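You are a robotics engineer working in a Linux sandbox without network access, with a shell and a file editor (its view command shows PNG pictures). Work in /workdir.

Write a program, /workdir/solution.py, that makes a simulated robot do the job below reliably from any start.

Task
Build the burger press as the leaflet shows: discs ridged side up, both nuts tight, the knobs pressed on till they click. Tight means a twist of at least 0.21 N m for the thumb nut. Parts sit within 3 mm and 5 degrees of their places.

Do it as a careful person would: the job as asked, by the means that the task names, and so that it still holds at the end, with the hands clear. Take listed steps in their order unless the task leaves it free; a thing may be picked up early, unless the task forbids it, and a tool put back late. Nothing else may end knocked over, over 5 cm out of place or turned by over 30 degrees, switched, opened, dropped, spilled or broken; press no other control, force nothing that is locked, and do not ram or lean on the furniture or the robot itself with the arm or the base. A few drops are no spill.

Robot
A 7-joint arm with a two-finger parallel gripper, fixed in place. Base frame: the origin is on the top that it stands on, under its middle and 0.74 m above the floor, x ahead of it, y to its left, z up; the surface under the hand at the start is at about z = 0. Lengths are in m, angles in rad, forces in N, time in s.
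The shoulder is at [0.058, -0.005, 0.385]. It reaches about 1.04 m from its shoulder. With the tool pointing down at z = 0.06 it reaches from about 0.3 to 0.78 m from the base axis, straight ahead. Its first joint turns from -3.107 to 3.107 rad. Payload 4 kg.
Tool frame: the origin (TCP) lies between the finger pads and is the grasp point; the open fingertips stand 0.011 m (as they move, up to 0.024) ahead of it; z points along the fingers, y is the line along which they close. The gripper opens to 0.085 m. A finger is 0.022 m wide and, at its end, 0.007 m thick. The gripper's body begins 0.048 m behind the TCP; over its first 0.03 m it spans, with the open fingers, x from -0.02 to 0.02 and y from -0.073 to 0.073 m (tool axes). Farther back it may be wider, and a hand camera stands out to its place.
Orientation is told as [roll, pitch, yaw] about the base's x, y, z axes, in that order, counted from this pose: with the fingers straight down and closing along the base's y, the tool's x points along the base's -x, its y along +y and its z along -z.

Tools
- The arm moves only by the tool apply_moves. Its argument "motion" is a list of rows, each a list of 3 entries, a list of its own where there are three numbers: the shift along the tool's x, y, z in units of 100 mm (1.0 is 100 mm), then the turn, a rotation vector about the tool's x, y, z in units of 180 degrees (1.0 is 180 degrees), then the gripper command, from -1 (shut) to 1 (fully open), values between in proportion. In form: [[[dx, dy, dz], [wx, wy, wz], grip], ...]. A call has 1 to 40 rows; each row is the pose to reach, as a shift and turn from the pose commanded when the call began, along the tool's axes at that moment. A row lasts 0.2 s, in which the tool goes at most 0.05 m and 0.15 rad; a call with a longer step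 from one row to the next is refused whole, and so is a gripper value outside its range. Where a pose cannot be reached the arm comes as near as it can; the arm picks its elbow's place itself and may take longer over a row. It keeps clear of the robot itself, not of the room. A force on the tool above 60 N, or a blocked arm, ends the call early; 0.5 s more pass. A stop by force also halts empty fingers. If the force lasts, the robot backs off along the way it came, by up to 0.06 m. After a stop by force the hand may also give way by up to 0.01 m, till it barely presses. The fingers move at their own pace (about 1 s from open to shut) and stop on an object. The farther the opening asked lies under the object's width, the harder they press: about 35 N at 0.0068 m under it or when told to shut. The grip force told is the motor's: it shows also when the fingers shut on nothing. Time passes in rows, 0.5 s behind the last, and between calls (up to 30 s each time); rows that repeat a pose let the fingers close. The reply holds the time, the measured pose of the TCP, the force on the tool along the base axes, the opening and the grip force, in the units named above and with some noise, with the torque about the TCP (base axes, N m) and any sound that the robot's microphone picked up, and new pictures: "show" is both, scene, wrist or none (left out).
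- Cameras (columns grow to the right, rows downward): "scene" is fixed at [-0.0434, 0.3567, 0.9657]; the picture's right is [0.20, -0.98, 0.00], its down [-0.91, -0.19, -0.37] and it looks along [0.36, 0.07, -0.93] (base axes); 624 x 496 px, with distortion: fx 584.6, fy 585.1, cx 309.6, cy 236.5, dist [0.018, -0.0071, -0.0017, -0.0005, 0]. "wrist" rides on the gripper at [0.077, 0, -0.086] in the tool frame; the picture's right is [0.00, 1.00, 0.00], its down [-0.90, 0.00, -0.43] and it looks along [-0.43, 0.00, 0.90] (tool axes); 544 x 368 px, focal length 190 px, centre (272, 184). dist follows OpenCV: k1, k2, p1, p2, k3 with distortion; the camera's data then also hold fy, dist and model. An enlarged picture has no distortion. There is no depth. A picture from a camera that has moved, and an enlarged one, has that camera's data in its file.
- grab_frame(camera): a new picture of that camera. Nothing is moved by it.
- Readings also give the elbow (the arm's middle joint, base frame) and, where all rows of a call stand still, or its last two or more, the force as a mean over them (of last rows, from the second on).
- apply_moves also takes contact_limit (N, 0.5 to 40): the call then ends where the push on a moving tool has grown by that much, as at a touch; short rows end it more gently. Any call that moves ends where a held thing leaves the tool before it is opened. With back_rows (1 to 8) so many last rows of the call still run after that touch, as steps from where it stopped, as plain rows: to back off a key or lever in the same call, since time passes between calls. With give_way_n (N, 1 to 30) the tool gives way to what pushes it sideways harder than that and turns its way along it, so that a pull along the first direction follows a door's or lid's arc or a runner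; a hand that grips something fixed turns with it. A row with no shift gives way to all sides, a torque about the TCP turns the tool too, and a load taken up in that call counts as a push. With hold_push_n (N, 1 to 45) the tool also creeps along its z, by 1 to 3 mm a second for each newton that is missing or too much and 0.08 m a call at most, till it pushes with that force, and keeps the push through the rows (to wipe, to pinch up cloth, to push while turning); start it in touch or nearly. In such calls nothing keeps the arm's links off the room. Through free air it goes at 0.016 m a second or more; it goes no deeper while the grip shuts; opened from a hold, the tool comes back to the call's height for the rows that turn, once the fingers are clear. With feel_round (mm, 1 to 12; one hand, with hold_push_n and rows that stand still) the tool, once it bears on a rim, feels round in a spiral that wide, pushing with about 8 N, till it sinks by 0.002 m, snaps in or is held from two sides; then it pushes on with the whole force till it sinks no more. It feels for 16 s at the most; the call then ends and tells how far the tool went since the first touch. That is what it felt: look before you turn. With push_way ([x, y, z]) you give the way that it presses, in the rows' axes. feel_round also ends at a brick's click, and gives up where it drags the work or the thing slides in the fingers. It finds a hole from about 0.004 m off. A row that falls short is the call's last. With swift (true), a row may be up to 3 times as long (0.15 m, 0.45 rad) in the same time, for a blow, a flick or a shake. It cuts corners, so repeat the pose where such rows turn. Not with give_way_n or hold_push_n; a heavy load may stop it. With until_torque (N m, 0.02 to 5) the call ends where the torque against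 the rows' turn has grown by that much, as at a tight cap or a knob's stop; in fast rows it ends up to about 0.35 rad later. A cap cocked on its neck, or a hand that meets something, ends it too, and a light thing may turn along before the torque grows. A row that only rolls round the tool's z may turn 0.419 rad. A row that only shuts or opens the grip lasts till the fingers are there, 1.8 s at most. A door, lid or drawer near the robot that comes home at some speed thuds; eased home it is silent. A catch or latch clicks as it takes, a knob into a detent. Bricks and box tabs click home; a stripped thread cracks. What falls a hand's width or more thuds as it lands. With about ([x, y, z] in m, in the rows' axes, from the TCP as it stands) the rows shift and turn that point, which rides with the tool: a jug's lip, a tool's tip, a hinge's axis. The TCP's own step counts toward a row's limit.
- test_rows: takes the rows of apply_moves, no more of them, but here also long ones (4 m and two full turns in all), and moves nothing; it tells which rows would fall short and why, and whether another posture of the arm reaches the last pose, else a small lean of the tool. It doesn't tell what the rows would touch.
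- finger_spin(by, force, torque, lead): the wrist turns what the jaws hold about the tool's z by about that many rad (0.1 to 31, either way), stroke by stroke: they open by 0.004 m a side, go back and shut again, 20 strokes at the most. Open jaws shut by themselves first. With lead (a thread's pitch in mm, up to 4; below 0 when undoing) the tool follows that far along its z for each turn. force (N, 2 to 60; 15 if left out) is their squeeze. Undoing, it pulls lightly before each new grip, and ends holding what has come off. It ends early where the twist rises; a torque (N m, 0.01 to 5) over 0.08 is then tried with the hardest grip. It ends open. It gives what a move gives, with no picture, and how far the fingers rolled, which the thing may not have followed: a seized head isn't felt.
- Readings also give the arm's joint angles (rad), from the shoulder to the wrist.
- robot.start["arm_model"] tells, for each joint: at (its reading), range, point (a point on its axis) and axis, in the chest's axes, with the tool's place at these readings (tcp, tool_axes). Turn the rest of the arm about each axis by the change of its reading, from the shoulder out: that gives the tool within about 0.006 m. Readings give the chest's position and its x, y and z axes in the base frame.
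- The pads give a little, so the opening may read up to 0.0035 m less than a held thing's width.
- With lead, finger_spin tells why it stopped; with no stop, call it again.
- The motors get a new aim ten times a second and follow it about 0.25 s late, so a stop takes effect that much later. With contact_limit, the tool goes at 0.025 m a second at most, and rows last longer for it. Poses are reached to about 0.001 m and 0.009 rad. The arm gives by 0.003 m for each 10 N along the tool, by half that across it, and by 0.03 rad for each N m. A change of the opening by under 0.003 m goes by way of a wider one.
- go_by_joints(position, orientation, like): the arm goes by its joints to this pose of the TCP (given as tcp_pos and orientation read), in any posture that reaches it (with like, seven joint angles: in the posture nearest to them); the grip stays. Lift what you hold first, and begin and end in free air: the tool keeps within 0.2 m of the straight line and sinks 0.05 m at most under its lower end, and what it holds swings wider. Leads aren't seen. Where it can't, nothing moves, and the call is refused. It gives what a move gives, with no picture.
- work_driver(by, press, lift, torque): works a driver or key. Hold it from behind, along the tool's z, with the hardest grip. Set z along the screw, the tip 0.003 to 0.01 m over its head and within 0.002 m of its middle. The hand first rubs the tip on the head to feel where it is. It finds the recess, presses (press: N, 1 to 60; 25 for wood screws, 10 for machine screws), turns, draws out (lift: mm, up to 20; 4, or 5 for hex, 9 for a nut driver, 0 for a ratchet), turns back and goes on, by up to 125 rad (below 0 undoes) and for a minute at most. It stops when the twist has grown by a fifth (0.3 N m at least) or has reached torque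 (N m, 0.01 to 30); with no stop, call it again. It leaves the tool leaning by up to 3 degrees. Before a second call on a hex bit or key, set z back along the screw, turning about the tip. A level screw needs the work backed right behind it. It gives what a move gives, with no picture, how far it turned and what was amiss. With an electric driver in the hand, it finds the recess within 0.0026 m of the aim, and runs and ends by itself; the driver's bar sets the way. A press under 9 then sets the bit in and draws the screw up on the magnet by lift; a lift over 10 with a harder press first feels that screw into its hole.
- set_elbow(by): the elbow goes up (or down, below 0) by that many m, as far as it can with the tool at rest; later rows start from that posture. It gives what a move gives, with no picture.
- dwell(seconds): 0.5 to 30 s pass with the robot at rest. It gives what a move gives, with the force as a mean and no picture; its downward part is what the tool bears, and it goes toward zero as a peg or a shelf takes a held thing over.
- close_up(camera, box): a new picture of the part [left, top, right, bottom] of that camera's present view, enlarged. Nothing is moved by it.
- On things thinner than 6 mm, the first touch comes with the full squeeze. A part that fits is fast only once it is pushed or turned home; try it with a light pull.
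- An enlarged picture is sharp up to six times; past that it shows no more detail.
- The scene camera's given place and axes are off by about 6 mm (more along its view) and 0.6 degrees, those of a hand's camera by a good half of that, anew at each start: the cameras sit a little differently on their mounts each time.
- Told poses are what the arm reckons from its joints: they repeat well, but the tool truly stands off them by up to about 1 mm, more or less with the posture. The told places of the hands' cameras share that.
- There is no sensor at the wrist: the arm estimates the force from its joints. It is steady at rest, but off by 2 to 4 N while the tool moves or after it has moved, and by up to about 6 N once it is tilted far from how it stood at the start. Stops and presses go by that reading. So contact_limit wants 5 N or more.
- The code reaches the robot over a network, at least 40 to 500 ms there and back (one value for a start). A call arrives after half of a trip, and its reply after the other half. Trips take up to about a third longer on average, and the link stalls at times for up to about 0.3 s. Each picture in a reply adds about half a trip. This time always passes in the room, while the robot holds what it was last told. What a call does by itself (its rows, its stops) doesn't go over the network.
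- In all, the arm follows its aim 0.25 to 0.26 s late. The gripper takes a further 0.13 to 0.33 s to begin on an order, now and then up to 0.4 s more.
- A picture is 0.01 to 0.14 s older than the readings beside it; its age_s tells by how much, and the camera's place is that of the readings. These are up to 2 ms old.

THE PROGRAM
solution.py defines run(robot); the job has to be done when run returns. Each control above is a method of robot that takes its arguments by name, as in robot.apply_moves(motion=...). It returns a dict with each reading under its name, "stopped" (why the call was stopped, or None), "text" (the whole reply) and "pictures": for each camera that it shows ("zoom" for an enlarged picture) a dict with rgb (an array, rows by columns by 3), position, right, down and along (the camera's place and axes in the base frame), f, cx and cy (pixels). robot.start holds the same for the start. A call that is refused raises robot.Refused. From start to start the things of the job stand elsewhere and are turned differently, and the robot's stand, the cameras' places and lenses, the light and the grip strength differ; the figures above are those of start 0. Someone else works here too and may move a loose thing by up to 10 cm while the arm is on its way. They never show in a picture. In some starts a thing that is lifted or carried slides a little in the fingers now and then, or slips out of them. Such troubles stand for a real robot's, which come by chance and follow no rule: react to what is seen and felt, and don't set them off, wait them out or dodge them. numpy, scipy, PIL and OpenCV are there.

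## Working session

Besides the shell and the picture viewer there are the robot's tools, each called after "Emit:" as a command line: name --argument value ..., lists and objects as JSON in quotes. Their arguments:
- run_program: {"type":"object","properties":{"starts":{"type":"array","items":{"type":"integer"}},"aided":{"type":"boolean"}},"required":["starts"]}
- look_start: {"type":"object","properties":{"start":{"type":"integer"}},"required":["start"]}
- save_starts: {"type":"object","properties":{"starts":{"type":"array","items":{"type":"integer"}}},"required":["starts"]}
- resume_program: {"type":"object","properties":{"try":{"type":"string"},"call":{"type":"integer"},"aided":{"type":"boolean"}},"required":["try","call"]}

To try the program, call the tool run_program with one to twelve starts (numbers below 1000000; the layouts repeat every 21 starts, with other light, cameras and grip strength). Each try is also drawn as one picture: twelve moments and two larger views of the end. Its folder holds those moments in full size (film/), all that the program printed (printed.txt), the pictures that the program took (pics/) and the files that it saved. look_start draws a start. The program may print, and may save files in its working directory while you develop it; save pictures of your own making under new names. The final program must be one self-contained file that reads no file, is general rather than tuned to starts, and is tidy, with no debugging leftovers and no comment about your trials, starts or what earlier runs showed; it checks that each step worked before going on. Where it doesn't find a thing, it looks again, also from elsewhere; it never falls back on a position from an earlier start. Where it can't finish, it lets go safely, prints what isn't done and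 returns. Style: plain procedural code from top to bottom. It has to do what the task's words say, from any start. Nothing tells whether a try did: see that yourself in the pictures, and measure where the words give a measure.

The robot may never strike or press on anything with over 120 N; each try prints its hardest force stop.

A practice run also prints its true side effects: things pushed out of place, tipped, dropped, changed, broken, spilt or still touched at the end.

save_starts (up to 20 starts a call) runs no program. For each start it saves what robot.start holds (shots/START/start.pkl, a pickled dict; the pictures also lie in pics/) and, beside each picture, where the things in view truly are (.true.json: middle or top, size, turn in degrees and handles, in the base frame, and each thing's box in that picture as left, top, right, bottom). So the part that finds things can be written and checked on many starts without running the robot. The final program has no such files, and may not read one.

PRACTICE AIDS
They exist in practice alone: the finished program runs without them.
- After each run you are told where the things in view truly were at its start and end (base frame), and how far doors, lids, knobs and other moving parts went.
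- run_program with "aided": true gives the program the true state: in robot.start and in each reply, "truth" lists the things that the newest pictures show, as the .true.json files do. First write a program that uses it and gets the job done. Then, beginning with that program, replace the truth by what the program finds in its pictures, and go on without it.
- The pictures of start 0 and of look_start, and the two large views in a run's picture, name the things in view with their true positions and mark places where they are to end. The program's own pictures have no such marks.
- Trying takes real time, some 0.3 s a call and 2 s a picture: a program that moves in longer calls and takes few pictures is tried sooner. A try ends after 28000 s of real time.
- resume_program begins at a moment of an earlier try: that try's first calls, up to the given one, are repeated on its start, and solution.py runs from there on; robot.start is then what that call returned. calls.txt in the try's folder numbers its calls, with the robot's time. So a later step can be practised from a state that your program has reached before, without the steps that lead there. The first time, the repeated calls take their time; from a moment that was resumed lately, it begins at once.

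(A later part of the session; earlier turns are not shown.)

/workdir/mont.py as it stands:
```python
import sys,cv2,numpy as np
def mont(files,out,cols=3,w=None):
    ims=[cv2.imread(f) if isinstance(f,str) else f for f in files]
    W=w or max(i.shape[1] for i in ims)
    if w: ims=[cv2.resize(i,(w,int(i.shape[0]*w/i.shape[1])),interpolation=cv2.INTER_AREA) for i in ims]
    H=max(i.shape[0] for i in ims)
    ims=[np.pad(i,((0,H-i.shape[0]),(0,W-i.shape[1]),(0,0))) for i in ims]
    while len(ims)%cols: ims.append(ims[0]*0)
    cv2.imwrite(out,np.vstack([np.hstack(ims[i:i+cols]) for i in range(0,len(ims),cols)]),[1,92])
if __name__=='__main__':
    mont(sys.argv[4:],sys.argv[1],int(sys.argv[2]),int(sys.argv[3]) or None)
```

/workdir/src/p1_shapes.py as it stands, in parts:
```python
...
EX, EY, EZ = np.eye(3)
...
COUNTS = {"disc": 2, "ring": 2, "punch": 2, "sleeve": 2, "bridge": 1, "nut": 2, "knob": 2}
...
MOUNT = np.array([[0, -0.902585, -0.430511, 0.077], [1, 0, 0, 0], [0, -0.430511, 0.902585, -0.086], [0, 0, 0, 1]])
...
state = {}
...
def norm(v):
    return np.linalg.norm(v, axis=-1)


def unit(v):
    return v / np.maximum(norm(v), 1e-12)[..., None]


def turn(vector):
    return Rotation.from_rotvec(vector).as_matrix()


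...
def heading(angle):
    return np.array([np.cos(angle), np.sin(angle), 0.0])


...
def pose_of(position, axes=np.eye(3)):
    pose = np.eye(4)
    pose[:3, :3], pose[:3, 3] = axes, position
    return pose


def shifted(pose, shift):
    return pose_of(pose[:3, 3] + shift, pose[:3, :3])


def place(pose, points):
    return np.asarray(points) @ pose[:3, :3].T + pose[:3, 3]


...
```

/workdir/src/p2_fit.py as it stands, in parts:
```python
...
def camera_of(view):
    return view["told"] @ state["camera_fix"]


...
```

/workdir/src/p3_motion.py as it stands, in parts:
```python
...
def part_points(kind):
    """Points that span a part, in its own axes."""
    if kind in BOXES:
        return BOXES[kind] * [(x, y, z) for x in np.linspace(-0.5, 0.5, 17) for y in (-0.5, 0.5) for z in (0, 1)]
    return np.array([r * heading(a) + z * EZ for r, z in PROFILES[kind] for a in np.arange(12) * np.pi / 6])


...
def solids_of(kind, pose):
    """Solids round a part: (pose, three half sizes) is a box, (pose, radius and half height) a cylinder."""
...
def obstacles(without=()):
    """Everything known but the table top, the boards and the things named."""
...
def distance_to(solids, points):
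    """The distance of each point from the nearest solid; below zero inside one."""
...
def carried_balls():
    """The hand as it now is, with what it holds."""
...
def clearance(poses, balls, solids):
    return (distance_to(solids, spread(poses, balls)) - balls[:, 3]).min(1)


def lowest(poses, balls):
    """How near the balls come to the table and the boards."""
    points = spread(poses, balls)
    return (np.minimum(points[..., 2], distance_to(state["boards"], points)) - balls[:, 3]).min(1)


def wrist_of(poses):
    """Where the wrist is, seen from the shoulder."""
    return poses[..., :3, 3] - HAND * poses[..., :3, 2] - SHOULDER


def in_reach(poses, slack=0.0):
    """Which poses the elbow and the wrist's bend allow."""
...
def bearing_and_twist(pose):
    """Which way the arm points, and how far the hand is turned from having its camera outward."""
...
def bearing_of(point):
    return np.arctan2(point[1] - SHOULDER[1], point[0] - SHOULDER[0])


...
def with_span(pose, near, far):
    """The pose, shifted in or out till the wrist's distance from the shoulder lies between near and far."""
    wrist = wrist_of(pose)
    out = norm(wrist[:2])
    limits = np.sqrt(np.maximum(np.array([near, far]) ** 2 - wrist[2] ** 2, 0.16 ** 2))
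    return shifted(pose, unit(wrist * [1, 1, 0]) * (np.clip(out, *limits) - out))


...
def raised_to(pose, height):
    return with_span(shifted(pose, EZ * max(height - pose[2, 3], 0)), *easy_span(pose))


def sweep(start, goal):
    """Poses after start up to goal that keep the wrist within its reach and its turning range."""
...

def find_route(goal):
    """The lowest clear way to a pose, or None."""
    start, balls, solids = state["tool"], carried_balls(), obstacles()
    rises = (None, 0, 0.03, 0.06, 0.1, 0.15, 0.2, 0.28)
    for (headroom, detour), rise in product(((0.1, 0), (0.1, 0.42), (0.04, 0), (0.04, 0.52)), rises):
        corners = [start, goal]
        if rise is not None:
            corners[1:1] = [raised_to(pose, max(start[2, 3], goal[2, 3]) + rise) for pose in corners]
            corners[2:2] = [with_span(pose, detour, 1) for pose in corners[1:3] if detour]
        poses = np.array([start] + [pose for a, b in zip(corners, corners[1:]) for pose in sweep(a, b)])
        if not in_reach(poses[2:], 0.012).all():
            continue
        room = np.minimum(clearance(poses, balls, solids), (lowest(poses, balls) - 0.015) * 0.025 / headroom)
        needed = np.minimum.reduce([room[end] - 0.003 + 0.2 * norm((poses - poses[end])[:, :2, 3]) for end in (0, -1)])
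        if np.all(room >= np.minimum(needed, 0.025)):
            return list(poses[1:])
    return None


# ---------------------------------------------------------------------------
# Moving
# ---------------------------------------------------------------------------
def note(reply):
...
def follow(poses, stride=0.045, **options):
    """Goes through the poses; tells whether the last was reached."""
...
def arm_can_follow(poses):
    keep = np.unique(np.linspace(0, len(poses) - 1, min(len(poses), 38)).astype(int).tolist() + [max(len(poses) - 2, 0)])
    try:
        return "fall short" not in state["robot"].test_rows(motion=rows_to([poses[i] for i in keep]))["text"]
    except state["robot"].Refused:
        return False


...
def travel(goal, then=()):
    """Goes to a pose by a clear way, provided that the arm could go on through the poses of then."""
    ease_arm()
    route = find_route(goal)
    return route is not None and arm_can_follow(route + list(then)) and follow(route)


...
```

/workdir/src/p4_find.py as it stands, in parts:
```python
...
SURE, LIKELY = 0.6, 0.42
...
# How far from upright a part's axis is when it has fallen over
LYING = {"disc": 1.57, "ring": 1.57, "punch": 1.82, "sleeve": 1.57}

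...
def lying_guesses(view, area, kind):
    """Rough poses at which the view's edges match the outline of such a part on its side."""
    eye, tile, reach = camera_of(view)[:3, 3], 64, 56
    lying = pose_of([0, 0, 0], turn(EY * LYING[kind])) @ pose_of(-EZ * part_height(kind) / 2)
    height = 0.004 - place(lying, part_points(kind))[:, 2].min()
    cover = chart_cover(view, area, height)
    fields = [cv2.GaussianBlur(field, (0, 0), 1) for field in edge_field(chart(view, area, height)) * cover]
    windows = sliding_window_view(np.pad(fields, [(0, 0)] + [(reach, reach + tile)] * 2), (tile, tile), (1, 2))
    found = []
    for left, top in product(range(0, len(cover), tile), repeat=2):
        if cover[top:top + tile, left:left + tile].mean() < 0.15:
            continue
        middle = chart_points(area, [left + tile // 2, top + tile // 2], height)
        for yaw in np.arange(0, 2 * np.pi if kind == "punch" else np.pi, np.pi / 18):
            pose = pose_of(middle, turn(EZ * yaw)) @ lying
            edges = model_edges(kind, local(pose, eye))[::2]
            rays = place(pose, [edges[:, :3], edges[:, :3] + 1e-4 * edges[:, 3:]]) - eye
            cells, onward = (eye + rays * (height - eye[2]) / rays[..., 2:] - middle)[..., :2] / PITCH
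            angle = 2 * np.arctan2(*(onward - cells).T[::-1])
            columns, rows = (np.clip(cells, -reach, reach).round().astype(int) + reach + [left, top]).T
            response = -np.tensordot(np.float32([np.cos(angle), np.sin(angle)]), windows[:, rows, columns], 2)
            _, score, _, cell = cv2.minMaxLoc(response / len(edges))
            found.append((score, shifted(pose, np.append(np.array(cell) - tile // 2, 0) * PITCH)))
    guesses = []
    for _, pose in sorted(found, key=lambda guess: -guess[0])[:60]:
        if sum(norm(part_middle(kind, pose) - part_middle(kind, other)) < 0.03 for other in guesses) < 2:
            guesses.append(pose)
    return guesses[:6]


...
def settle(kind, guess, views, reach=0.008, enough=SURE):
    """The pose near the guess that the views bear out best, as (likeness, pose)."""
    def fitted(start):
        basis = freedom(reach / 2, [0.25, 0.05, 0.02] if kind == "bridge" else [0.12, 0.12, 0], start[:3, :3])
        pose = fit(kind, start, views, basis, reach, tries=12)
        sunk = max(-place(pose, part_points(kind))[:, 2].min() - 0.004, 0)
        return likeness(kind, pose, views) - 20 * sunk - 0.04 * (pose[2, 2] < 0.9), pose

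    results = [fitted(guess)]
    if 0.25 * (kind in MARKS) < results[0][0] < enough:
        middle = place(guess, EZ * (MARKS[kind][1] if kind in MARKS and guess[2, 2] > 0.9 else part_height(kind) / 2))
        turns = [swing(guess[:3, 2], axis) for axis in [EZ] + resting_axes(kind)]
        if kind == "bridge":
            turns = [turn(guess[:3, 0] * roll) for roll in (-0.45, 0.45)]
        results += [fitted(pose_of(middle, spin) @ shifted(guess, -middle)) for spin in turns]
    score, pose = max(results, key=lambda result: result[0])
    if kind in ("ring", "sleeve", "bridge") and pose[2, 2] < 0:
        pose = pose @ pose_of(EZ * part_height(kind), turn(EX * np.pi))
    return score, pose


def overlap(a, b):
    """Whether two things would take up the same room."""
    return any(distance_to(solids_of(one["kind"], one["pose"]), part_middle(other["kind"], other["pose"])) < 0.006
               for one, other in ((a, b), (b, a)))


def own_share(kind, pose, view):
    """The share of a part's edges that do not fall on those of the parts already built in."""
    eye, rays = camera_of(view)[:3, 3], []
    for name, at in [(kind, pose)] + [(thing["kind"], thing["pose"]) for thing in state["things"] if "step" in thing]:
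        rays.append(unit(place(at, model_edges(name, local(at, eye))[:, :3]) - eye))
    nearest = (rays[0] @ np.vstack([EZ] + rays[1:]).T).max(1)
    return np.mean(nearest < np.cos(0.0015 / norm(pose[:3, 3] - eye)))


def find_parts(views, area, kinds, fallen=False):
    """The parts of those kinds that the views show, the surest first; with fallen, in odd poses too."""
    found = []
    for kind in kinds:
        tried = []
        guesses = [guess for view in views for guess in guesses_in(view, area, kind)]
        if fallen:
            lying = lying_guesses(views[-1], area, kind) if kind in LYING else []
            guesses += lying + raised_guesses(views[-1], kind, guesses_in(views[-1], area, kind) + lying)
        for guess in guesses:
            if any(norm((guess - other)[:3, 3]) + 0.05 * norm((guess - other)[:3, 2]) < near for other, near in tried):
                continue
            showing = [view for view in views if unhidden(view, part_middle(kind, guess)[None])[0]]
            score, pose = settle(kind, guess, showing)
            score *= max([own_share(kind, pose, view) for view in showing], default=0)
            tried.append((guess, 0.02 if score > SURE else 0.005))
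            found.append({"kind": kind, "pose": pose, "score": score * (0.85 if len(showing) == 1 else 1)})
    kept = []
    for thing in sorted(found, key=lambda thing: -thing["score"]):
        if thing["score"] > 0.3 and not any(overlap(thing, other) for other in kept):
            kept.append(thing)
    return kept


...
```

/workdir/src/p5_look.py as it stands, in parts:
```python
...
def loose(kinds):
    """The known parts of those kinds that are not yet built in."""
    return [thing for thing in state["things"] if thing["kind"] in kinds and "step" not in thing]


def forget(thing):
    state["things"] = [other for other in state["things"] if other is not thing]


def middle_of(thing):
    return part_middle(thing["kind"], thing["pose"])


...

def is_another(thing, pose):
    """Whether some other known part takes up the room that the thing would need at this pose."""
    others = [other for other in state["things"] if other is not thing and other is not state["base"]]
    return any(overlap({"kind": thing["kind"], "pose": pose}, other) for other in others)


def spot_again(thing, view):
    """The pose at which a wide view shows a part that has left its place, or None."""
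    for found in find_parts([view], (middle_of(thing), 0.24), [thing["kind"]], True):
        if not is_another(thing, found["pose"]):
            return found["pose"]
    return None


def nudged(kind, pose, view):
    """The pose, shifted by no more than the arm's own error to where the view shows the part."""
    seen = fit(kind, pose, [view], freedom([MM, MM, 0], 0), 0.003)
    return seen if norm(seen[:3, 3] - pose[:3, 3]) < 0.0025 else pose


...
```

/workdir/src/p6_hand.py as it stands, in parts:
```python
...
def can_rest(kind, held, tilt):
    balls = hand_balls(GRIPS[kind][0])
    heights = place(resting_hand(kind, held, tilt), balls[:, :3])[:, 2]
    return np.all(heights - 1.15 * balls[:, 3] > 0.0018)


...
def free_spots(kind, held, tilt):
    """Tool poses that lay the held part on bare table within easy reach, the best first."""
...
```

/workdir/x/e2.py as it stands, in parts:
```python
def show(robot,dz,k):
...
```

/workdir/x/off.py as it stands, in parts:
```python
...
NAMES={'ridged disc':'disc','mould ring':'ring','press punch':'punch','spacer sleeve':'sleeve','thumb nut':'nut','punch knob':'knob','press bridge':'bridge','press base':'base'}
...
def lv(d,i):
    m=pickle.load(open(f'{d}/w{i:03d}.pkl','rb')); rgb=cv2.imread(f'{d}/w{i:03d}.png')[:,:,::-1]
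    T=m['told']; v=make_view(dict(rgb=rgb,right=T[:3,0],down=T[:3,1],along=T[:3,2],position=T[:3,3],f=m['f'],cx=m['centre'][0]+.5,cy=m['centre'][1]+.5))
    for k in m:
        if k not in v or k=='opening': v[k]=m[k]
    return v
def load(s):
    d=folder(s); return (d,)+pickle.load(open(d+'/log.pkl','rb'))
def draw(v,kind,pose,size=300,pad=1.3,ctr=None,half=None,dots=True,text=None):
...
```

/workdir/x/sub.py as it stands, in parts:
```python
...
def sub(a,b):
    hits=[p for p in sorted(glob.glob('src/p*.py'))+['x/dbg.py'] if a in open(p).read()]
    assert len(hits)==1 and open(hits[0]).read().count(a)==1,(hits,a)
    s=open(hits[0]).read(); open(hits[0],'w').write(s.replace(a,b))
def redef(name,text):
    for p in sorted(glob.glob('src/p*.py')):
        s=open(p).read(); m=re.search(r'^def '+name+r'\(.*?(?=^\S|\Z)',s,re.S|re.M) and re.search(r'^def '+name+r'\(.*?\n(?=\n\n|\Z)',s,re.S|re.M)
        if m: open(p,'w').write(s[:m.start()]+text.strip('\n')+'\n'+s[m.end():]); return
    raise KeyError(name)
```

```bash
cd /workdir && cat x/off.py x/sub.py x/ev.sh x/story.sh x/ends.py; ls runs | tail -30; df -h . | tail -1
```

```text
import sys,pickle,time,glob,os,json; sys.path.insert(0,'.')
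exec(''.join(open(f).read() for f in sorted(glob.glob('src/p*.py'))))
from mont import mont
np.set_printoptions(precision=3,suppress=True,linewidth=200)
NAMES={'ridged disc':'disc','mould ring':'ring','press punch':'punch','spacer sleeve':'sleeve','thumb nut':'nut','punch knob':'knob','press bridge':'bridge','press base':'base'}
state.update(camera_fix=np.eye(4),room=[],things=[],held=None,opening=.085)
def folder(s): return [f for f in glob.glob(f'runs/01[012]_start{s}')][0]
def lv(d,i):
    m=pickle.load(open(f'{d}/w{i:03d}.pkl','rb')); rgb=cv2.imread(f'{d}/w{i:03d}.png')[:,:,::-1]
    T=m['told']; v=make_view(dict(rgb=rgb,right=T[:3,0],down=T[:3,1],along=T[:3,2],position=T[:3,3],f=m['f'],cx=m['centre'][0]+.5,cy=m['centre'][1]+.5))
    for k in m:
        if k not in v or k=='opening': v[k]=m[k]
    return v
def load(s):
    d=folder(s); return (d,)+pickle.load(open(d+'/log.pkl','rb'))
def draw(v,kind,pose,size=300,pad=1.3,ctr=None,half=None,dots=True,text=None):
    e=model_edges(kind,local(pose,camera_of(v)[:3,3])); P=place(pose,e[:,:3]); u=project(v,P)
    c=(u.max(0)+u.min(0))/2 if ctr is None else project(v,ctr); h=half or max(np.ptp(u,axis=0).max()/2*pad,12); k=size/2/h
    M=np.array([[k,0,size/2-k*c[0]],[0,k,size/2-k*c[1]]])
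    im=cv2.warpAffine(v['rgb'][:,:,::-1],M,(size,size),flags=cv2.INTER_CUBIC)
    if dots:
      for p in u[in_sight(v,P)]@M[:,:2].T+M[:,2]: cv2.circle(im,(int(p[0]*16),int(p[1]*16)),10,(255,0,255),-1,cv2.LINE_AA,4)
    if text: cv2.putText(im,text,(2,12),0,.42,(0,0,0),3,cv2.LINE_AA); cv2.putText(im,text,(2,12),0,.42,(255,255,255),1,cv2.LINE_AA)
    return im
def others(s):
    o={}
    for f in sorted(glob.glob(folder(s)+'/w*.pkl')):
        for t in pickle.load(open(f,'rb'))['truth']:
            if t['name'] not in NAMES: o.setdefault(t['name'],t)
    return o
def tpose(t): return pose_of(np.array(t['centre'])*[1,1,0],turn(EZ*np.radians(t['yaw'])))
import glob,re
def sub(a,b):
    hits=[p for p in sorted(glob.glob('src/p*.py'))+['x/dbg.py'] if a in open(p).read()]
    assert len(hits)==1 and open(hits[0]).read().count(a)==1,(hits,a)
    s=open(hits[0]).read(); open(hits[0],'w').write(s.replace(a,b))
def redef(name,text):
    for p in sorted(glob.glob('src/p*.py')):
        s=open(p).read(); m=re.search(r'^def '+name+r'\(.*?(?=^\S|\Z)',s,re.S|re.M) and re.search(r'^def '+name+r'\(.*?\n(?=\n\n|\Z)',s,re.S|re.M)
        if m: open(p,'w').write(s[:m.start()]+text.strip('\n')+'\n'+s[m.end():]); return
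    raise KeyError(name)
#!/bin/bash
# notable events of logs
for f in "$@"; do echo "== $f"; grep -n "^# \(pick_up\|inspect\|line_up\|sits_on\|work_in\|screw_on\|press_on\|look_in_hand\|sight_seat\|go_over\|lift_clear\|put_down\|survey\) .*-> \(False\|None\)\|^# \(DROP\|search\|unwind\|make_room\|find_base\|spot_again\)\|left the\|leaves\|heard: [^s]\|feel_round\|REFUSED" $f/log.txt | sed -E 's/ z\[[^]]*\]//g; s/ cpu [0-9.]*//; s/ o=[^ ]*//; s/ T=[^ ]*//; s/ q=[^ ]*//' | cut -c1-${W:-150}; done
#!/bin/bash
# story.sh run from-pattern nlines : top-level events after the last match of the pattern
L=$1/log.txt; n=$(grep -n "$2" $L | tail -1 | cut -d: -f1)
tail -n +$n $L | grep "^# \(DROP\|inspect\|pick_up\|let_go\|spot_again\|search\|make_room\|put_down -> F\|go_over\|look_in_hand\|unwind\|sits_on\|work_in\|fetch\|plan_grasps.*-> ()\)\|left the\|stopped in" | sed -E 's/ cpu [0-9.]*//; s/ o=[^ ]*//; s/ T=[^ ]*//; s/ q=[^ ]*//; s/, \[[0-9., ]*\]\)//; s/([0-9]\.[0-9][0-9])[0-9]/\1/g; s/ s0\.[0-9]*//; s/^# //' | cut -c1-${W:-125} | head -${3:-30}
# ends.py run:kind ... : best wrist picture of the unfinished part
exec(open('x/off.py').read())
ims=[]
for a in sys.argv[1:]:
    d,k=a.split(':'); d='runs/'+d.replace('_','_start'); fs=sorted(glob.glob(d+'/w*.pkl'))[::-1]; got=0
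    for f in fs:
        m=pickle.load(open(f,'rb')); state['camera_fix']=m['fix']
        for t in m['truth']:
            if NAMES.get(t['name'])==k and np.all(np.abs(project(m,t['centre'])-[500,340])<[300,200]) and m['f']>500 and got<2:
                im=cv2.imread(f[:-3]+'png'); u=project(m,t['centre']); s=150/(m['f']*(.13 if k=='bridge' else .09)/local(camera_of(m),t['centre'])[2])
                ims.append(cv2.warpAffine(im,np.array([[s,0,150-s*u[0]],[0,s,150-s*u[1]]]),(300,300))); got+=1; print(a,f[-8:],t['centre'],t['tilt']); cv2.putText(ims[-1],a,(2,12),0,.45,(255,255,255),1)
        if got==2: break
mont(ims,'v/a.jpg',4,300)
019_start6
019_start7
019_start8
019_start9
020_start11
021_start1
021_start11
021_start12
021_start13
021_start14
021_start15
021_start16
021_start17
021_start18
021_start2
021_start20
021_start6
022_start11
023_start11
024_start11
025_start22
025_start24
025_start25
025_start26
025_start28
025_start30
025_start31
025_start33
025_start37
025_start40
/dev/vda        252G  6.2G   75G   8% /
```

```bash
cd /workdir && cat src/p*.py > solution.py && x/story.sh runs/025_start40 "DROP nut" 30; ls runs/025_start40/state_* | sort -t_ -k3 -n | tail -3; grep -n "add_things" -A16 runs/025_start40/log.txt | tail -18 | cut -c1-150
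```

```text
DROP nut [ 0.311 -0.26   0.188]
spot_again nut<[318.2,-262.0,0.0] z[0.0,0.0,1.0]> v205 -> None  v205
spot_again nut<[318.2,-262.0,0.0] z[0.0,0.0,1.0]> v207 -> None  v207
spot_again nut<[318.2,-262.0,0.0] z[0.0,0.0,1.0]> v209 -> None  v209
spot_again nut<[318.2,-262.0,0.0] z[0.0,0.0,1.0]> v211 -> None  v211
spot_again nut<[318.2,-262.0,0.0] z[0.0,0.0,1.0]> v213 -> None  v213
spot_again nut<[318.2,-262.0,0.0] z[0.0,0.0,1.0]> v215 -> None  v215
inspect nut<[318.2,-262.0,0.0] z[0.0,0.0,1.0]> -> False  v215
inspect nut<[461.9,-74.5,-0.6] z[0.00,-0.01,1.0]> -> True  v217
pick_up nut<[461.9,-74.5,-0.6] z[0.00,-0.01,1.0]> -> True  v218
look_in_hand -> True ('nut<[0.1,0.0,28.7] z[0.00,-0.00,-1.0]>' v219
fetch nut -> True  v219
go_over nut <[455.9,106.1,80.0] z[0.0,0.0,1.0]> -> 3.14  v219
look_in_hand -> True ('nut<[0.1,0.0,28.6] z[0.00,-0.00,-1.0]>' v220
look_in_hand -> True ('nut<[0.2,0.1,28.5] z[0.00,-0.01,-1.0]>' v222
look_in_hand -> True ('nut<[0.2,0.1,28.5] z[0.00,-0.01,-1.0]>' v223
look_in_hand -> True ('nut<[0.2,0.1,28.5] z[0.00,-0.01,-1.0]>' v224
look_in_hand -> True ('nut<[0.2,0.1,28.4] z[0.0,-0.01,-1.0]>' v225
work_in <[456.0,106.0,80.0] z[0.0,0.0,1.0]> 3.14 -> True  v225
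let_go -> nut<[455.6,106.8,80.0] z[-0.00,-0.00,1.0]>  v228
sits_on nut<[455.6,106.8,80.0] z[-0.00,-0.00,1.0]> <[456.0,106.0,80.0] z[0.0,0.0,1.0]> -> True  v229
search nut -> True  v238
spot_again nut<[415.1,59.1,6.6] z[0.39,0.4,0.82]> v240 -> None  v240
spot_again nut<[415.1,59.1,6.6] z[0.39,0.4,0.82]> v242 -> None  v242
spot_again nut<[415.1,59.1,6.6] z[0.39,0.4,0.82]> v244 -> None  v244
spot_again nut<[415.1,59.1,6.6] z[0.39,0.4,0.82]> v246 -> None  v246
spot_again nut<[415.1,59.1,6.6] z[0.39,0.4,0.82]> v248 -> None  v248
spot_again nut<[415.1,59.1,6.6] z[0.39,0.4,0.82]> v250 -> None  v250
inspect nut<[415.1,59.1,6.6] z[0.39,0.4,0.82]> -> False  v250
search nut -> False  v259
runs/025_start40/state_707.pkl
runs/025_start40/state_748.pkl
runs/025_start40/state_820.pkl
1391-   knob<[511.9,-28.8,-1.5] z[-0.009,-0.0,1.0]> s0.75
1392-   knob<[435.7,-302.6,-1.9] z[0.012,-0.003,1.0]> s0.69 cpu 0.0 v259
1393:# add_things (nut<[424.3,-298.2,-5.7] z[0.011,0.016,1.0]> s0.63 nut<[425.0,-296.7,-0.8] z[0.015,0.042,0.999]> s0.56 nut<[424.2,-292.6,20.9] z[-0.
1394-   bridge<[384.4,176.0,68.0] z[0.0,0.0,1.0]>
1395-   sleeve<[312.5,245.9,20.0] z[0.0,0.0,1.0]>
1396-   sleeve<[455.7,105.9,20.0] z[0.0,0.0,1.0]>
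1397-   punch<[354.3,205.8,32.0] z[0.0,0.0,1.0]>
1398-   punch<[413.7,148.0,32.0] z[0.0,0.0,1.0]>
1399-   ring<[353.8,204.7,20.0] z[0.0,0.0,1.0]>
1400-   ring<[412.6,147.7,20.0] z[0.0,0.0,1.0]>
1401-   disc<[354.8,204.5,20.0] z[0.0,0.0,1.0]>
1402-   disc<[413.6,147.2,20.0] z[0.0,0.0,1.0]>
1403-   base<[384.3,175.9,0.0] z[0.0,0.0,1.0]>
1404-   knob<[511.9,-28.8,-1.5] z[-0.009,-0.0,1.0]> s0.75
1405-   knob<[435.7,-302.6,-1.9] z[0.012,-0.003,1.0]> s0.69 cpu 0.0 v259
1406-# search nut -> False  cpu 11.4 v259
1407-# fetch nut -> False  cpu 29.1 v259
1408-[989] apply_ 1  t=1348.2 p=[0.6209,-0.2098,0.401] o=[0.0,0.499,2.787] F=[-1.2,-0.3,-0.6] T=[-0.02,-0.21,-0.03] w=0.0396 g=0.0 q=[-0.0,0.4,0.5,1.5
```

```bash
cd /workdir && x/story.sh runs/025_start31 "DROP bridge" 30; ls runs/025_start31/state_* | sort -t_ -k3 -n | tail -3; x/story.sh runs/025_start22 "DROP punch" 24; ls runs/025_start22/state_* | sort -t_ -k3 -n | tail -3
```

```text
DROP bridge [0.274 0.184 0.184]
spot_again bridge<[274.5,187.4,0.0] z[0.0,0.0,1.0]> v345 -> <[195.5,87.2,3.9] z[0.00,0.05,0.99]>  v345
inspect bridge<[195.4,87.0,3.7] z[-0.00,0.04,0.99]> -> True  v347
pick_up bridge<[195.4,87.0,3.7] z[-0.00,0.04,0.99]> -> True  v348
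look_in_hand -> True ('bridge<[12.4,0.0,25.3] z[-0.64,0.00,-0.76]>' v349
put_down -> False  v349
fetch bridge -> False  v349
put_down -> False  v349
[1262] apply_ 16 {'contact_limit': 8} t=1716.4 p=[0.213,0.075,0.032] F=[2.5,2.2,0.4] w=0.03 g=38.8 stopped in row 11: the for
let_go -> bridge<[209.6,75.8,4.6] z[-0.00,0.04,0.99]>  v349
runs/025_start31/state_599.pkl
runs/025_start31/state_1199.pkl
runs/025_start31/state_1244.pkl
DROP punch [ 0.405 -0.107  0.205]
spot_again punch<[404.7,-102.5,0.0] z[0.0,0.0,1.0]> v260 -> <[357.8,-20.1,29.5] z[-0.94,0.19,-0.24]>  v260
inspect punch<[358.4,-20.0,29.8] z[-0.94,0.19,-0.25]> -> True  v262
pick_up punch<[358.4,-20.0,29.8] z[-0.94,0.19,-0.25]> -> True  v263
look_in_hand -> True ('punch<[57.5,-0.0,-17.4] z[-0.87,0.00,0.49]>' v264
look_in_hand -> True ('punch<[57.6,-0.1,-17.3] z[-0.87,0.00,0.49]>' v265
let_go 0.00 -> punch<[320.6,-259.6,26.1] z[-0.86,0.49,0.00]>  v265
spot_again punch<[320.6,-259.6,26.1] z[-0.86,0.49,0.00]> v267 -> <[304.6,-264.0,28.2] z[-0.78,0.57,-0.24]>  v267
inspect punch<[304.7,-263.9,29.0] z[-0.77,0.57,-0.24]> -> True  v269
pick_up punch<[304.7,-263.9,29.0] z[-0.77,0.57,-0.24]> -> True  v270
look_in_hand -> True ('punch<[64.2,0.3,-7.0] z[-0.93,-0.00,0.34]>' v271
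look_in_hand -> True ('punch<[64.2,0.3,-7.0] z[-0.93,-0.00,0.34]>' v272
let_go 0.00 -> punch<[320.7,-259.8,26.4] z[-0.86,0.50,0.0]>  v272
spot_again punch<[320.7,-259.8,26.4] z[-0.86,0.50,0.0]> v274 -> <[312.0,-254.4,28.7] z[-0.84,0.48,-0.24]>  v274
inspect punch<[312.1,-254.4,29.6] z[-0.83,0.48,-0.24]> -> True  v276
pick_up punch<[312.1,-254.4,29.6] z[-0.83,0.48,-0.24]> -> True  v277
look_in_hand -> True ('punch<[58.6,0.2,0.9] z[-0.98,-0.00,0.17]>' v278
look_in_hand -> True ('punch<[58.7,0.2,0.9] z[-0.98,-0.00,0.17]>' v279
let_go 0.00 -> punch<[320.9,-260.0,26.9] z[-0.86,0.5,0.00]>  v279
spot_again punch<[320.9,-260.0,26.9] z[-0.86,0.5,0.00]> v281 -> <[311.6,-254.7,29.0] z[-0.84,0.48,-0.24]>  v281
inspect punch<[311.6,-254.6,29.3] z[-0.84,0.48,-0.24]> -> True  v283
pick_up punch<[311.6,-254.6,29.3] z[-0.84,0.48,-0.24]> -> True  v284
look_in_hand -> True ('punch<[64.6,0.2,-7.2] z[-0.93,0.0,0.34]>' v285
look_in_hand -> True ('punch<[64.5,0.2,-7.1] z[-0.93,-0.00,0.34]>' v286
runs/025_start22/state_659.pkl
runs/025_start22/state_686.pkl
runs/025_start22/state_707.pkl
```

```bash
cd /workdir && export OMP_NUM_THREADS=1 OPENBLAS_NUM_THREADS=1 && grep -n "^\[125[5-9]\]\|^\[126[0-3]\]" runs/025_start31/log.txt | cut -c1-260; cat > x/t31.py <<'E'
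exec(open('x/off.py').read())
d='runs/025_start31'
state.update(pickle.load(open(d+'/state_1244.pkl','rb')))
v=lv(d,349)
state['tool']=v['told']@np.linalg.inv(MOUNT); state['opening']=.03
b=[t for t in state['things'] if t['kind']=='bridge'][0]; forget(b)
z=unit(np.array([-.64,0,-.76])); held=pose_of([.0124,0,.0253],np.column_stack([np.cross(EY,z),EY,z]))
state['held']=dict(kind='bridge',pose=held); state['joints']=[0,0,0,0,0,0,0]
print(state['tool'], bearing_and_twist(state['tool']), norm(wrist_of(state['tool'])))
print([can_rest('bridge',held,t) for t in (0,.1,.2)])
S=free_spots('bridge',held,0); print(len(S))
balls,solids=carried_balls(),obstacles()
for t in S[:60:4][:3]:
    goal=shifted(t,EZ*.04); start=state['tool']; print(goal[:3,3],goal[:3,2],find_route(goal) is not None)
    for rise in (0,.06,.15):
        c=[start]+[raised_to(p,max(start[2,3],goal[2,3])+rise) for p in (start,goal)]+[goal]
        poses=np.array([start]+[p for a,b in zip(c,c[1:]) for p in sweep(a,b)])
        print(rise,''.join('.x'[1-int(k)] for k in in_reach(poses,.012)),(clearance(poses,balls,solids)*1e3).round().astype(int).tolist())
E
python3 x/t31.py
```

```text
1780:[1255] apply_ 16  t=1687.3 p=[0.2407,0.0505,0.0979] o=[0.037,-0.667,2.386] F=[1.4,2.0,-1.1] T=[-0.35,-0.14,0.29] w=0.0481 g=0.0 q=[-0.0,0.9,0.3,2.2,-0.7,0.8,0.2]
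1782:[1257] apply_ 1  t=1688.7 p=[0.2283,0.0606,0.0787] o=[0.035,-0.662,2.386] F=[2.2,1.7,0.6] T=[-0.36,-0.19,0.26] w=0.0481 g=0.1 q=[-0.0,0.9,0.2,2.3,-0.8,0.7,0.2]
1783:[1258] apply_ 3 {'contact_limit': 9} t=1691.7 p=[0.2003,0.0837,0.0319] o=[0.035,-0.662,2.386] F=[2.8,1.8,-0.3] T=[-0.35,0.05,0.33] w=0.0481 g=0.1 q=[-0.1,1.1,0.1,2.3,-0.9,0.5,0.4]
1784:[1259] apply_ 1  t=1693.7 p=[0.2002,0.0839,0.0319] o=[0.035,-0.662,2.386] F=[2.5,1.9,-0.2] T=[-0.34,0.07,0.35] w=0.034 g=39.0 q=[-0.1,1.1,0.1,2.3,-0.9,0.5,0.4]
1785:[1260] apply_ 5  t=1695.4 p=[0.2148,0.0715,0.0695] o=[0.033,-0.658,2.386] F=[2.9,2.5,-1.6] T=[-0.63,-0.04,0.29] w=0.034 g=38.6 q=[-0.0,1.0,0.2,2.3,-0.8,0.7,0.3]
1792:[1262] apply_ 16 {'contact_limit': 8} t=1716.4 p=[0.2143,0.0725,0.0322] o=[0.033,-0.661,2.386] F=[2.5,2.2,0.4] T=[-0.61,-0.18,0.33] w=0.034 g=38.8 q=[-0.1,1.1,0.1,2.3,-0.9,0.6,0.3] stopped in row 11: the force on the tool changed by as much as was asked; 
1793:[1263] apply_ 1  t=1717.7 p=[0.2143,0.0725,0.0323] o=[0.031,-0.653,2.388] F=[2.6,1.8,1.4] T=[-0.51,-0.14,0.33] w=0.0445 g=0.2 q=[-0.1,1.1,0.1,2.3,-0.9,0.6,0.4]
[[ 0.576 -0.671 -0.467  0.215]
 [-0.543 -0.741  0.395  0.072]
 [-0.611  0.027 -0.791  0.069]
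 [ 0.     0.     0.     1.   ]] (np.float64(-0.16748130208473258), np.float64(-0.5773415094529444)) 0.31173044938351296
[np.True_, np.True_, np.True_]
148
[ 0.314 -0.396  0.067] [-0.558 -0.322 -0.765] False
0 ....................... [17, 17, 19, 21, 19, 13, 14, 24, 18, 11, 9, 7, 9, 26, 45, 50, 50, 49, 53, 55, 48, 36, 36]
0.06 ........................... [17, -3, -7, 1, -1, -3, -2, 1, 4, 7, 11, 14, 19, 27, 43, 71, 82, 94, 93, 85, 73, 61, 48, 36, 36, 36, 36]
0.15 .................................. [17, -7, -7, 16, 41, 66, 83, 68, 46, 25, 11, 12, 26, 38, 57, 81, 86, 93, 109, 122, 109, 97, 85, 73, 61, 48, 36, 36, 36, 36, 36, 36, 36, 36]
[ 0.318 -0.428  0.067] [ 0.558  0.322 -0.765] False
0 ........................ [17, 17, 21, 29, 40, 30, 26, 22, 18, 13, 6, -2, -4, -1, -14, 7, 33, 62, 50, 54, 65, 48, 29, 29]
0.06 ............................ [17, -3, -7, 1, 4, 16, 28, 42, 56, 70, 76, 70, 63, 56, 50, 45, 41, 44, 56, 79, 77, 82, 67, 48, 29, 29, 29, 29]
0.15 ................................... [17, -7, -7, 16, 41, 66, 83, 79, 73, 70, 71, 74, 82, 94, 110, 128, 143, 137, 132, 130, 133, 139, 129, 108, 87, 67, 48, 29, 29, 29, 29, 29, 29, 29, 29]
[ 0.302 -0.434  0.067] [-0.322 -0.558 -0.765] False
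0 ........................ [17, 17, 20, 23, 12, 7, 12, 23, 22, 13, 11, 12, 13, 27, 45, 63, 66, 67, 72, 80, 87, 94, 87, 87]
0.06 ............................ [17, -3, -7, 1, -3, -6, -5, -3, -2, 1, 6, 10, 15, 38, 70, 76, 86, 98, 109, 108, 109, 113, 120, 104, 87, 87, 87, 87]
0.15 ................................... [17, -7, -7, 16, 41, 66, 83, 66, 40, 16, 4, 12, 23, 42, 69, 72, 79, 100, 128, 159, 172, 170, 163, 153, 137, 120, 104, 87, 87, 87, 87, 87, 87, 87, 87]
```

```bash
cd /workdir && for s in 26:bridge 28:bridge 30:sleeve 33:ring 37:punch; do echo == $s; x/story.sh runs/025_start${s%:*} "DROP ${s#*:}" 7;  ls runs/025_start${s%:*}/state_* | sort -t_ -k3 -n | tail -2 | tr '\n' ' '; done
```

```text
== 26:bridge
DROP bridge [0.387 0.234 0.187]
spot_again bridge<[384.7,234.3,0.0] z[0.0,0.0,1.0]> v113 -> <[431.6,239.2,20.0] z[0.00,-0.00,1.0]>  v113
inspect bridge<[432.3,239.3,19.0] z[-0.00,0.0,1.0]> -> True  v115
plan_grasps bridge<[432.3,239.3,19.0] z[-0.00,0.0,1.0]> -> ()  v115
pick_up bridge<[432.3,239.3,19.0] z[-0.00,0.0,1.0]> -> False  v115
inspect knob<[477.1,285.9,-0.4] z[0.00,-0.00,1.0]> -> True  v117
pick_up knob<[477.1,285.9,-0.4] z[0.00,-0.00,1.0]> -> True  v118
runs/025_start26/state_403.pkl runs/025_start26/state_424.pkl == 28:bridge
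DROP bridge [ 0.378 -0.001  0.184]
spot_again bridge<[372.6,-8.9,0.0] z[0.0,0.0,1.0]> v140 -> None  v140
spot_again bridge<[372.6,-8.9,0.0] z[0.0,0.0,1.0]> v142 -> None  v142
spot_again bridge<[372.6,-8.9,0.0] z[0.0,0.0,1.0]> v144 -> <[322.7,-86.0,11.3] z[-0.43,-0.36,0.82]>  v144
spot_again bridge<[321.6,-87.7,15.8] z[-0.59,-0.50,0.62]> v147 -> None  v147
spot_again bridge<[321.6,-87.7,15.8] z[-0.59,-0.50,0.62]> v149 -> <[326.7,-82.4,5.9] z[-0.37,-0.31,0.87]>  v149
spot_again bridge<[326.9,-82.2,6.4] z[-0.38,-0.34,0.86]> v152 -> <[370.4,-74.3,80.1] z[0.19,0.22,0.95]>  v152
runs/025_start28/state_424.pkl runs/025_start28/state_469.pkl == 30:sleeve
DROP sleeve [0.288 0.074 0.174]
spot_again sleeve<[287.2,70.6,0.0] z[0.0,0.0,1.0]> v115 -> <[390.3,202.9,26.1] z[-0.75,0.59,0.29]>  v115
spot_again sleeve<[287.2,70.6,0.0] z[0.0,0.0,1.0]> v118 -> <[336.9,151.1,26.2] z[-0.69,0.67,0.25]>  v118
spot_again sleeve<[287.2,70.6,0.0] z[0.0,0.0,1.0]> v121 -> <[306.6,-51.7,6.9] z[0.67,-0.73,0.00]>  v121
inspect sleeve<[338.1,-84.0,10.1] z[-0.66,0.74,0.00]> -> True  v123
plan_grasps sleeve<[338.1,-84.0,10.1] z[-0.66,0.74,0.00]> -> ()  v123
pick_up sleeve<[338.1,-84.0,10.1] z[-0.66,0.74,0.00]> -> False  v123
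runs/025_start30/state_370.pkl runs/025_start30/state_391.pkl == 33:ring
DROP ring [ 0.369 -0.095  0.146]
spot_again ring<[365.6,-96.5,0.0] z[0.0,0.0,1.0]> v51 -> <[422.2,-167.3,43.5] z[0.20,0.95,0.21]>  v51
spot_again ring<[365.6,-96.5,0.0] z[0.0,0.0,1.0]> v54 -> <[252.6,-82.7,48.0] z[0.53,-0.84,0.01]>  v54
spot_again ring<[365.6,-96.5,0.0] z[0.0,0.0,1.0]> v57 -> <[514.4,-91.1,32.5] z[-0.21,-0.97,0.02]>  v57
spot_again ring<[513.3,-94.7,33.0] z[-0.22,-0.97,0.02]> v60 -> <[688.4,-90.8,32.5] z[0.69,0.69,0.16]>  v60
spot_again ring<[513.3,-94.7,33.0] z[-0.22,-0.97,0.02]> v63 -> <[465.7,-166.1,31.8] z[-0.17,-0.98,0.00]>  v63
spot_again ring<[513.3,-94.7,33.0] z[-0.22,-0.97,0.02]> v66 -> <[521.8,-284.4,34.2] z[-0.70,-0.70,0.02]>  v66
runs/025_start33/state_189.pkl runs/025_start33/state_250.pkl == 37:punch
DROP punch [ 0.329 -0.012  0.192]
spot_again punch<[328.5,-11.2,0.0] z[0.0,0.0,1.0]> v202 -> None  v202
spot_again punch<[328.5,-11.2,0.0] z[0.0,0.0,1.0]> v204 -> None  v204
spot_again punch<[328.5,-11.2,0.0] z[0.0,0.0,1.0]> v206 -> None  v206
spot_again punch<[328.5,-11.2,0.0] z[0.0,0.0,1.0]> v208 -> None  v208
spot_again punch<[328.5,-11.2,0.0] z[0.0,0.0,1.0]> v210 -> <[373.7,-48.1,36.5] z[0.55,-0.72,-0.4]>  v210
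spot_again punch<[328.5,-11.2,0.0] z[0.0,0.0,1.0]> v213 -> <[418.9,103.9,107.3] z[0.57,-0.78,-0.24]>  v213
runs/025_start37/state_696.pkl runs/025_start37/state_723.pkl 
```

```bash
cd /workdir && export OMP_NUM_THREADS=1 OPENBLAS_NUM_THREADS=1 && rm -rf /workdir/bak025 && cp -r src bak025 && cat > x/ed1.py <<'E'
exec(open('x/sub.py').read())
redef('find_route','''
def find_route(goal):
    """The lowest clear way to a pose, or None."""
    start, balls, solids = state["tool"], carried_balls(), obstacles()
    exits = (start, shifted(start, 0.07 * heading(bearing_of(start[:3, 3]))), start @ pose_of(-EZ * 0.07))
    detours = ((0.1, 0), (0.1, 0.42), (0.04, 0), (0.04, 0.52))
    for first, (headroom, detour), rise in product(exits, detours, (None, 0, 0.03, 0.06, 0.1, 0.15, 0.2, 0.28)):
        corners = [first, goal]
        if rise is not None:
            corners[1:1] = [raised_to(pose, max(first[2, 3], goal[2, 3]) + rise) for pose in corners]
            corners[2:2] = [with_span(pose, detour, 1) for pose in corners[1:3] if detour]
        if first is not start:
            corners.insert(0, start)
        poses = np.array([start] + [pose for a, b in zip(corners, corners[1:]) for pose in sweep(a, b)])
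        if not in_reach(poses[2:], 0.012).all():
            continue
        room = np.minimum(clearance(poses, balls, solids), (lowest(poses, balls) - 0.015) * 0.025 / headroom)
        needed = np.minimum.reduce([room[end] - 0.003 + 0.2 * norm((poses - poses[end])[:, :2, 3]) for end in (0, -1)])
        if np.all(room >= np.minimum(needed, 0.025)):
            return list(poses[1:])
    return None
''')
sub('''    return route is not None and arm_can_follow(route + list(then)) and follow(route)
''','''    if route is None or not arm_can_follow(route + list(then)):
        return False
    return follow(route, 0.03 if state["held"] else 0.045)
''')
# detection
sub('''LYING = {"disc": 1.57, "ring": 1.57, "punch": 1.82, "sleeve": 1.57}''','''LYING = {"disc": 1.57, "ring": 1.57, "punch": 1.82, "sleeve": 1.57, "bridge": 1.57}''')
sub('''    eye, tile, reach = camera_of(view)[:3, 3], 64, 56
    lying = pose_of([0, 0, 0], turn(EY * LYING[kind]))''','''    eye, tile, reach = camera_of(view)[:3, 3], 64, 90
    lying = pose_of([0, 0, 0], turn(EX * LYING[kind]))''')
sub('''np.arange(0, 2 * np.pi if kind == "punch" else np.pi, np.pi / 18):''','''np.radians(np.arange(0, 360 if kind == "punch" else 180, 2.5 if kind == "bridge" else 10)):''')
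sub('''            turns = [turn(guess[:3, 0] * roll) for roll in (-0.45, 0.45)]
''','''            turns = [turn(sign * way) for way in (0.45 * guess[:3, 0], 0.2 * np.cross(EZ, guess[:3, 0])) for sign in (-1, 1)]
''')
sub('''        sunk = max(-place(pose, part_points(kind))[:, 2].min() - 0.004, 0)
''','''        points = place(pose, part_points(kind))
        sunk = max(-min(points[:, 2].min(), distance_to(solids_of("base", state["base"]["pose"]), points).min()) - 0.004, 0)
''')
sub('''def own_share(''','''def room_taken(found, views, sought=None):
    """Whether another known part is where the found one would be; a loose one of another kind must still show."""
    for other in state["things"]:
        if other is not sought and other is not state["base"] and overlap(found, other):
            if "step" in other or other["kind"] == found["kind"]:
                return True
            score, pose = settle(other["kind"], other["pose"], views)
            if score > LIKELY and overlap(found, dict(other, pose=pose)):
                return True
    return False


def own_share(''')
redef('add_things','''
def unaccounted(kind):
    return COUNTS[kind] - sum(thing["kind"] == kind for thing in state["things"])


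def add_things(found):
    """Notes the parts found, as far as some of their kind are unaccounted for."""
    for thing in found:
        if unaccounted(thing["kind"]) > 0 and not any(overlap(thing, other) for other in loose([thing["kind"]])):
            doubts = [spot for kind, spot in state["mistaken"] if kind == thing["kind"]]
            if thing["score"] > SURE or all(norm(spot - middle_of(thing)) > 0.02 for spot in doubts):
                state["things"].append(thing)
''')
sub('''def find_parts(views, area, kinds, fallen=False):
    """The parts of those kinds that the views show, the surest first; with fallen, in odd poses too."""''','''def find_parts(views, area, kinds, fallen=False, sought=None):
    """The sought or yet unknown parts of those kinds in the views, the surest first; with fallen, in odd poses too."""''')
sub('''            kept.append(thing)
    return kept
''','''            kept.append(thing)
    return [thing for thing in kept if not room_taken(thing, views, sought)]
''')
s=open('src/p5_look.py').read(); a=s.index('def is_another'); b=s.index('def nudged')
open('src/p5_look.py','w').write(s[:a]+'''def spot_again(thing, view):
    """The pose at which a wide view shows a part that has left its place, or None."""
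    found = find_parts([view], (middle_of(thing), 0.24), [thing["kind"]], True, thing)
    return found[0]["pose"] if found else None


'''+s[b:])
sub('is_another(thing, pose):','room_taken(dict(thing, pose=pose), [view], thing):')
E
python3 x/ed1.py && cat > x/t_spot.py <<'E'
# t_spot.py run:kind:state:v1,v2,.. : candidates vs truth
exec(open('x/off.py').read())
ims=[]
for a in sys.argv[1:]:
    d,kind,st,vs=a.split(':'); d='runs/'+d.replace('_','_start')
    state.update(pickle.load(open(f'{d}/state_{st}.pkl','rb')))
    thing=loose([kind])[0]; print(a,'sought at',middle_of(thing))
    for i in map(int,vs.split(',')):
        v=lv(d,i); t0=time.process_time()
        F=find_parts([v],(middle_of(thing),.24),[kind],True,thing)
        print(' v',i,f'{time.process_time()-t0:.1f}s truth',[(t['centre'],t['tilt']) for t in v['truth'] or [] if NAMES.get(t['name'])==kind])
        for f in F[:2]: print('     ',middle_of(f),f['pose'][:3,2],round(f['score'],2))
        if F: ims.append(draw(v,kind,F[0]['pose'],text=f'{d[-2:]} {i} {F[0]["score"]:.2f}'))
mont(ims,'v/a.jpg',5,280)
E
grep -n "CHECKPOINT\|DROP" runs/025_start37/log.txt | tail -12;  grep -n "CHECKPOINT\|DROP" runs/025_start28/log.txt | tail -3; grep -n "CHECKPOINT\|DROP" runs/025_start33/log.txt | tail -4;  grep -n "CHECKPOINT\|DROP" runs/025_start30/log.txt | tail -5;grep -n "CHECKPOINT\|DROP" runs/025_start40/log.txt | tail -3
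```

```text
156:# DROP ring [ 0.3285 -0.0124  0.1449]
161:CHECKPOINT ring 140
231:CHECKPOINT ring 199
598:CHECKPOINT punch 503
624:# DROP punch [ 0.3289 -0.0112  0.1902]
629:CHECKPOINT punch 524
685:CHECKPOINT punch 572
723:CHECKPOINT punch 599
761:CHECKPOINT punch 626
796:CHECKPOINT punch 651
856:CHECKPOINT punch 696
894:CHECKPOINT punch 723
557:CHECKPOINT bridge 424
612:# DROP bridge [ 0.3728 -0.0091  0.1834]
617:CHECKPOINT bridge 469
169:CHECKPOINT ring 147
222:# DROP ring [ 0.3659 -0.0965  0.1446]
227:CHECKPOINT ring 189
299:CHECKPOINT ring 250
413:CHECKPOINT punch 320
452:CHECKPOINT sleeve 345
491:CHECKPOINT sleeve 370
517:# DROP sleeve [0.2868 0.0714 0.1704]
522:CHECKPOINT sleeve 391
1012:# DROP nut [ 0.3181 -0.262   0.1838]
1017:CHECKPOINT nut 748
1103:CHECKPOINT nut 820
```

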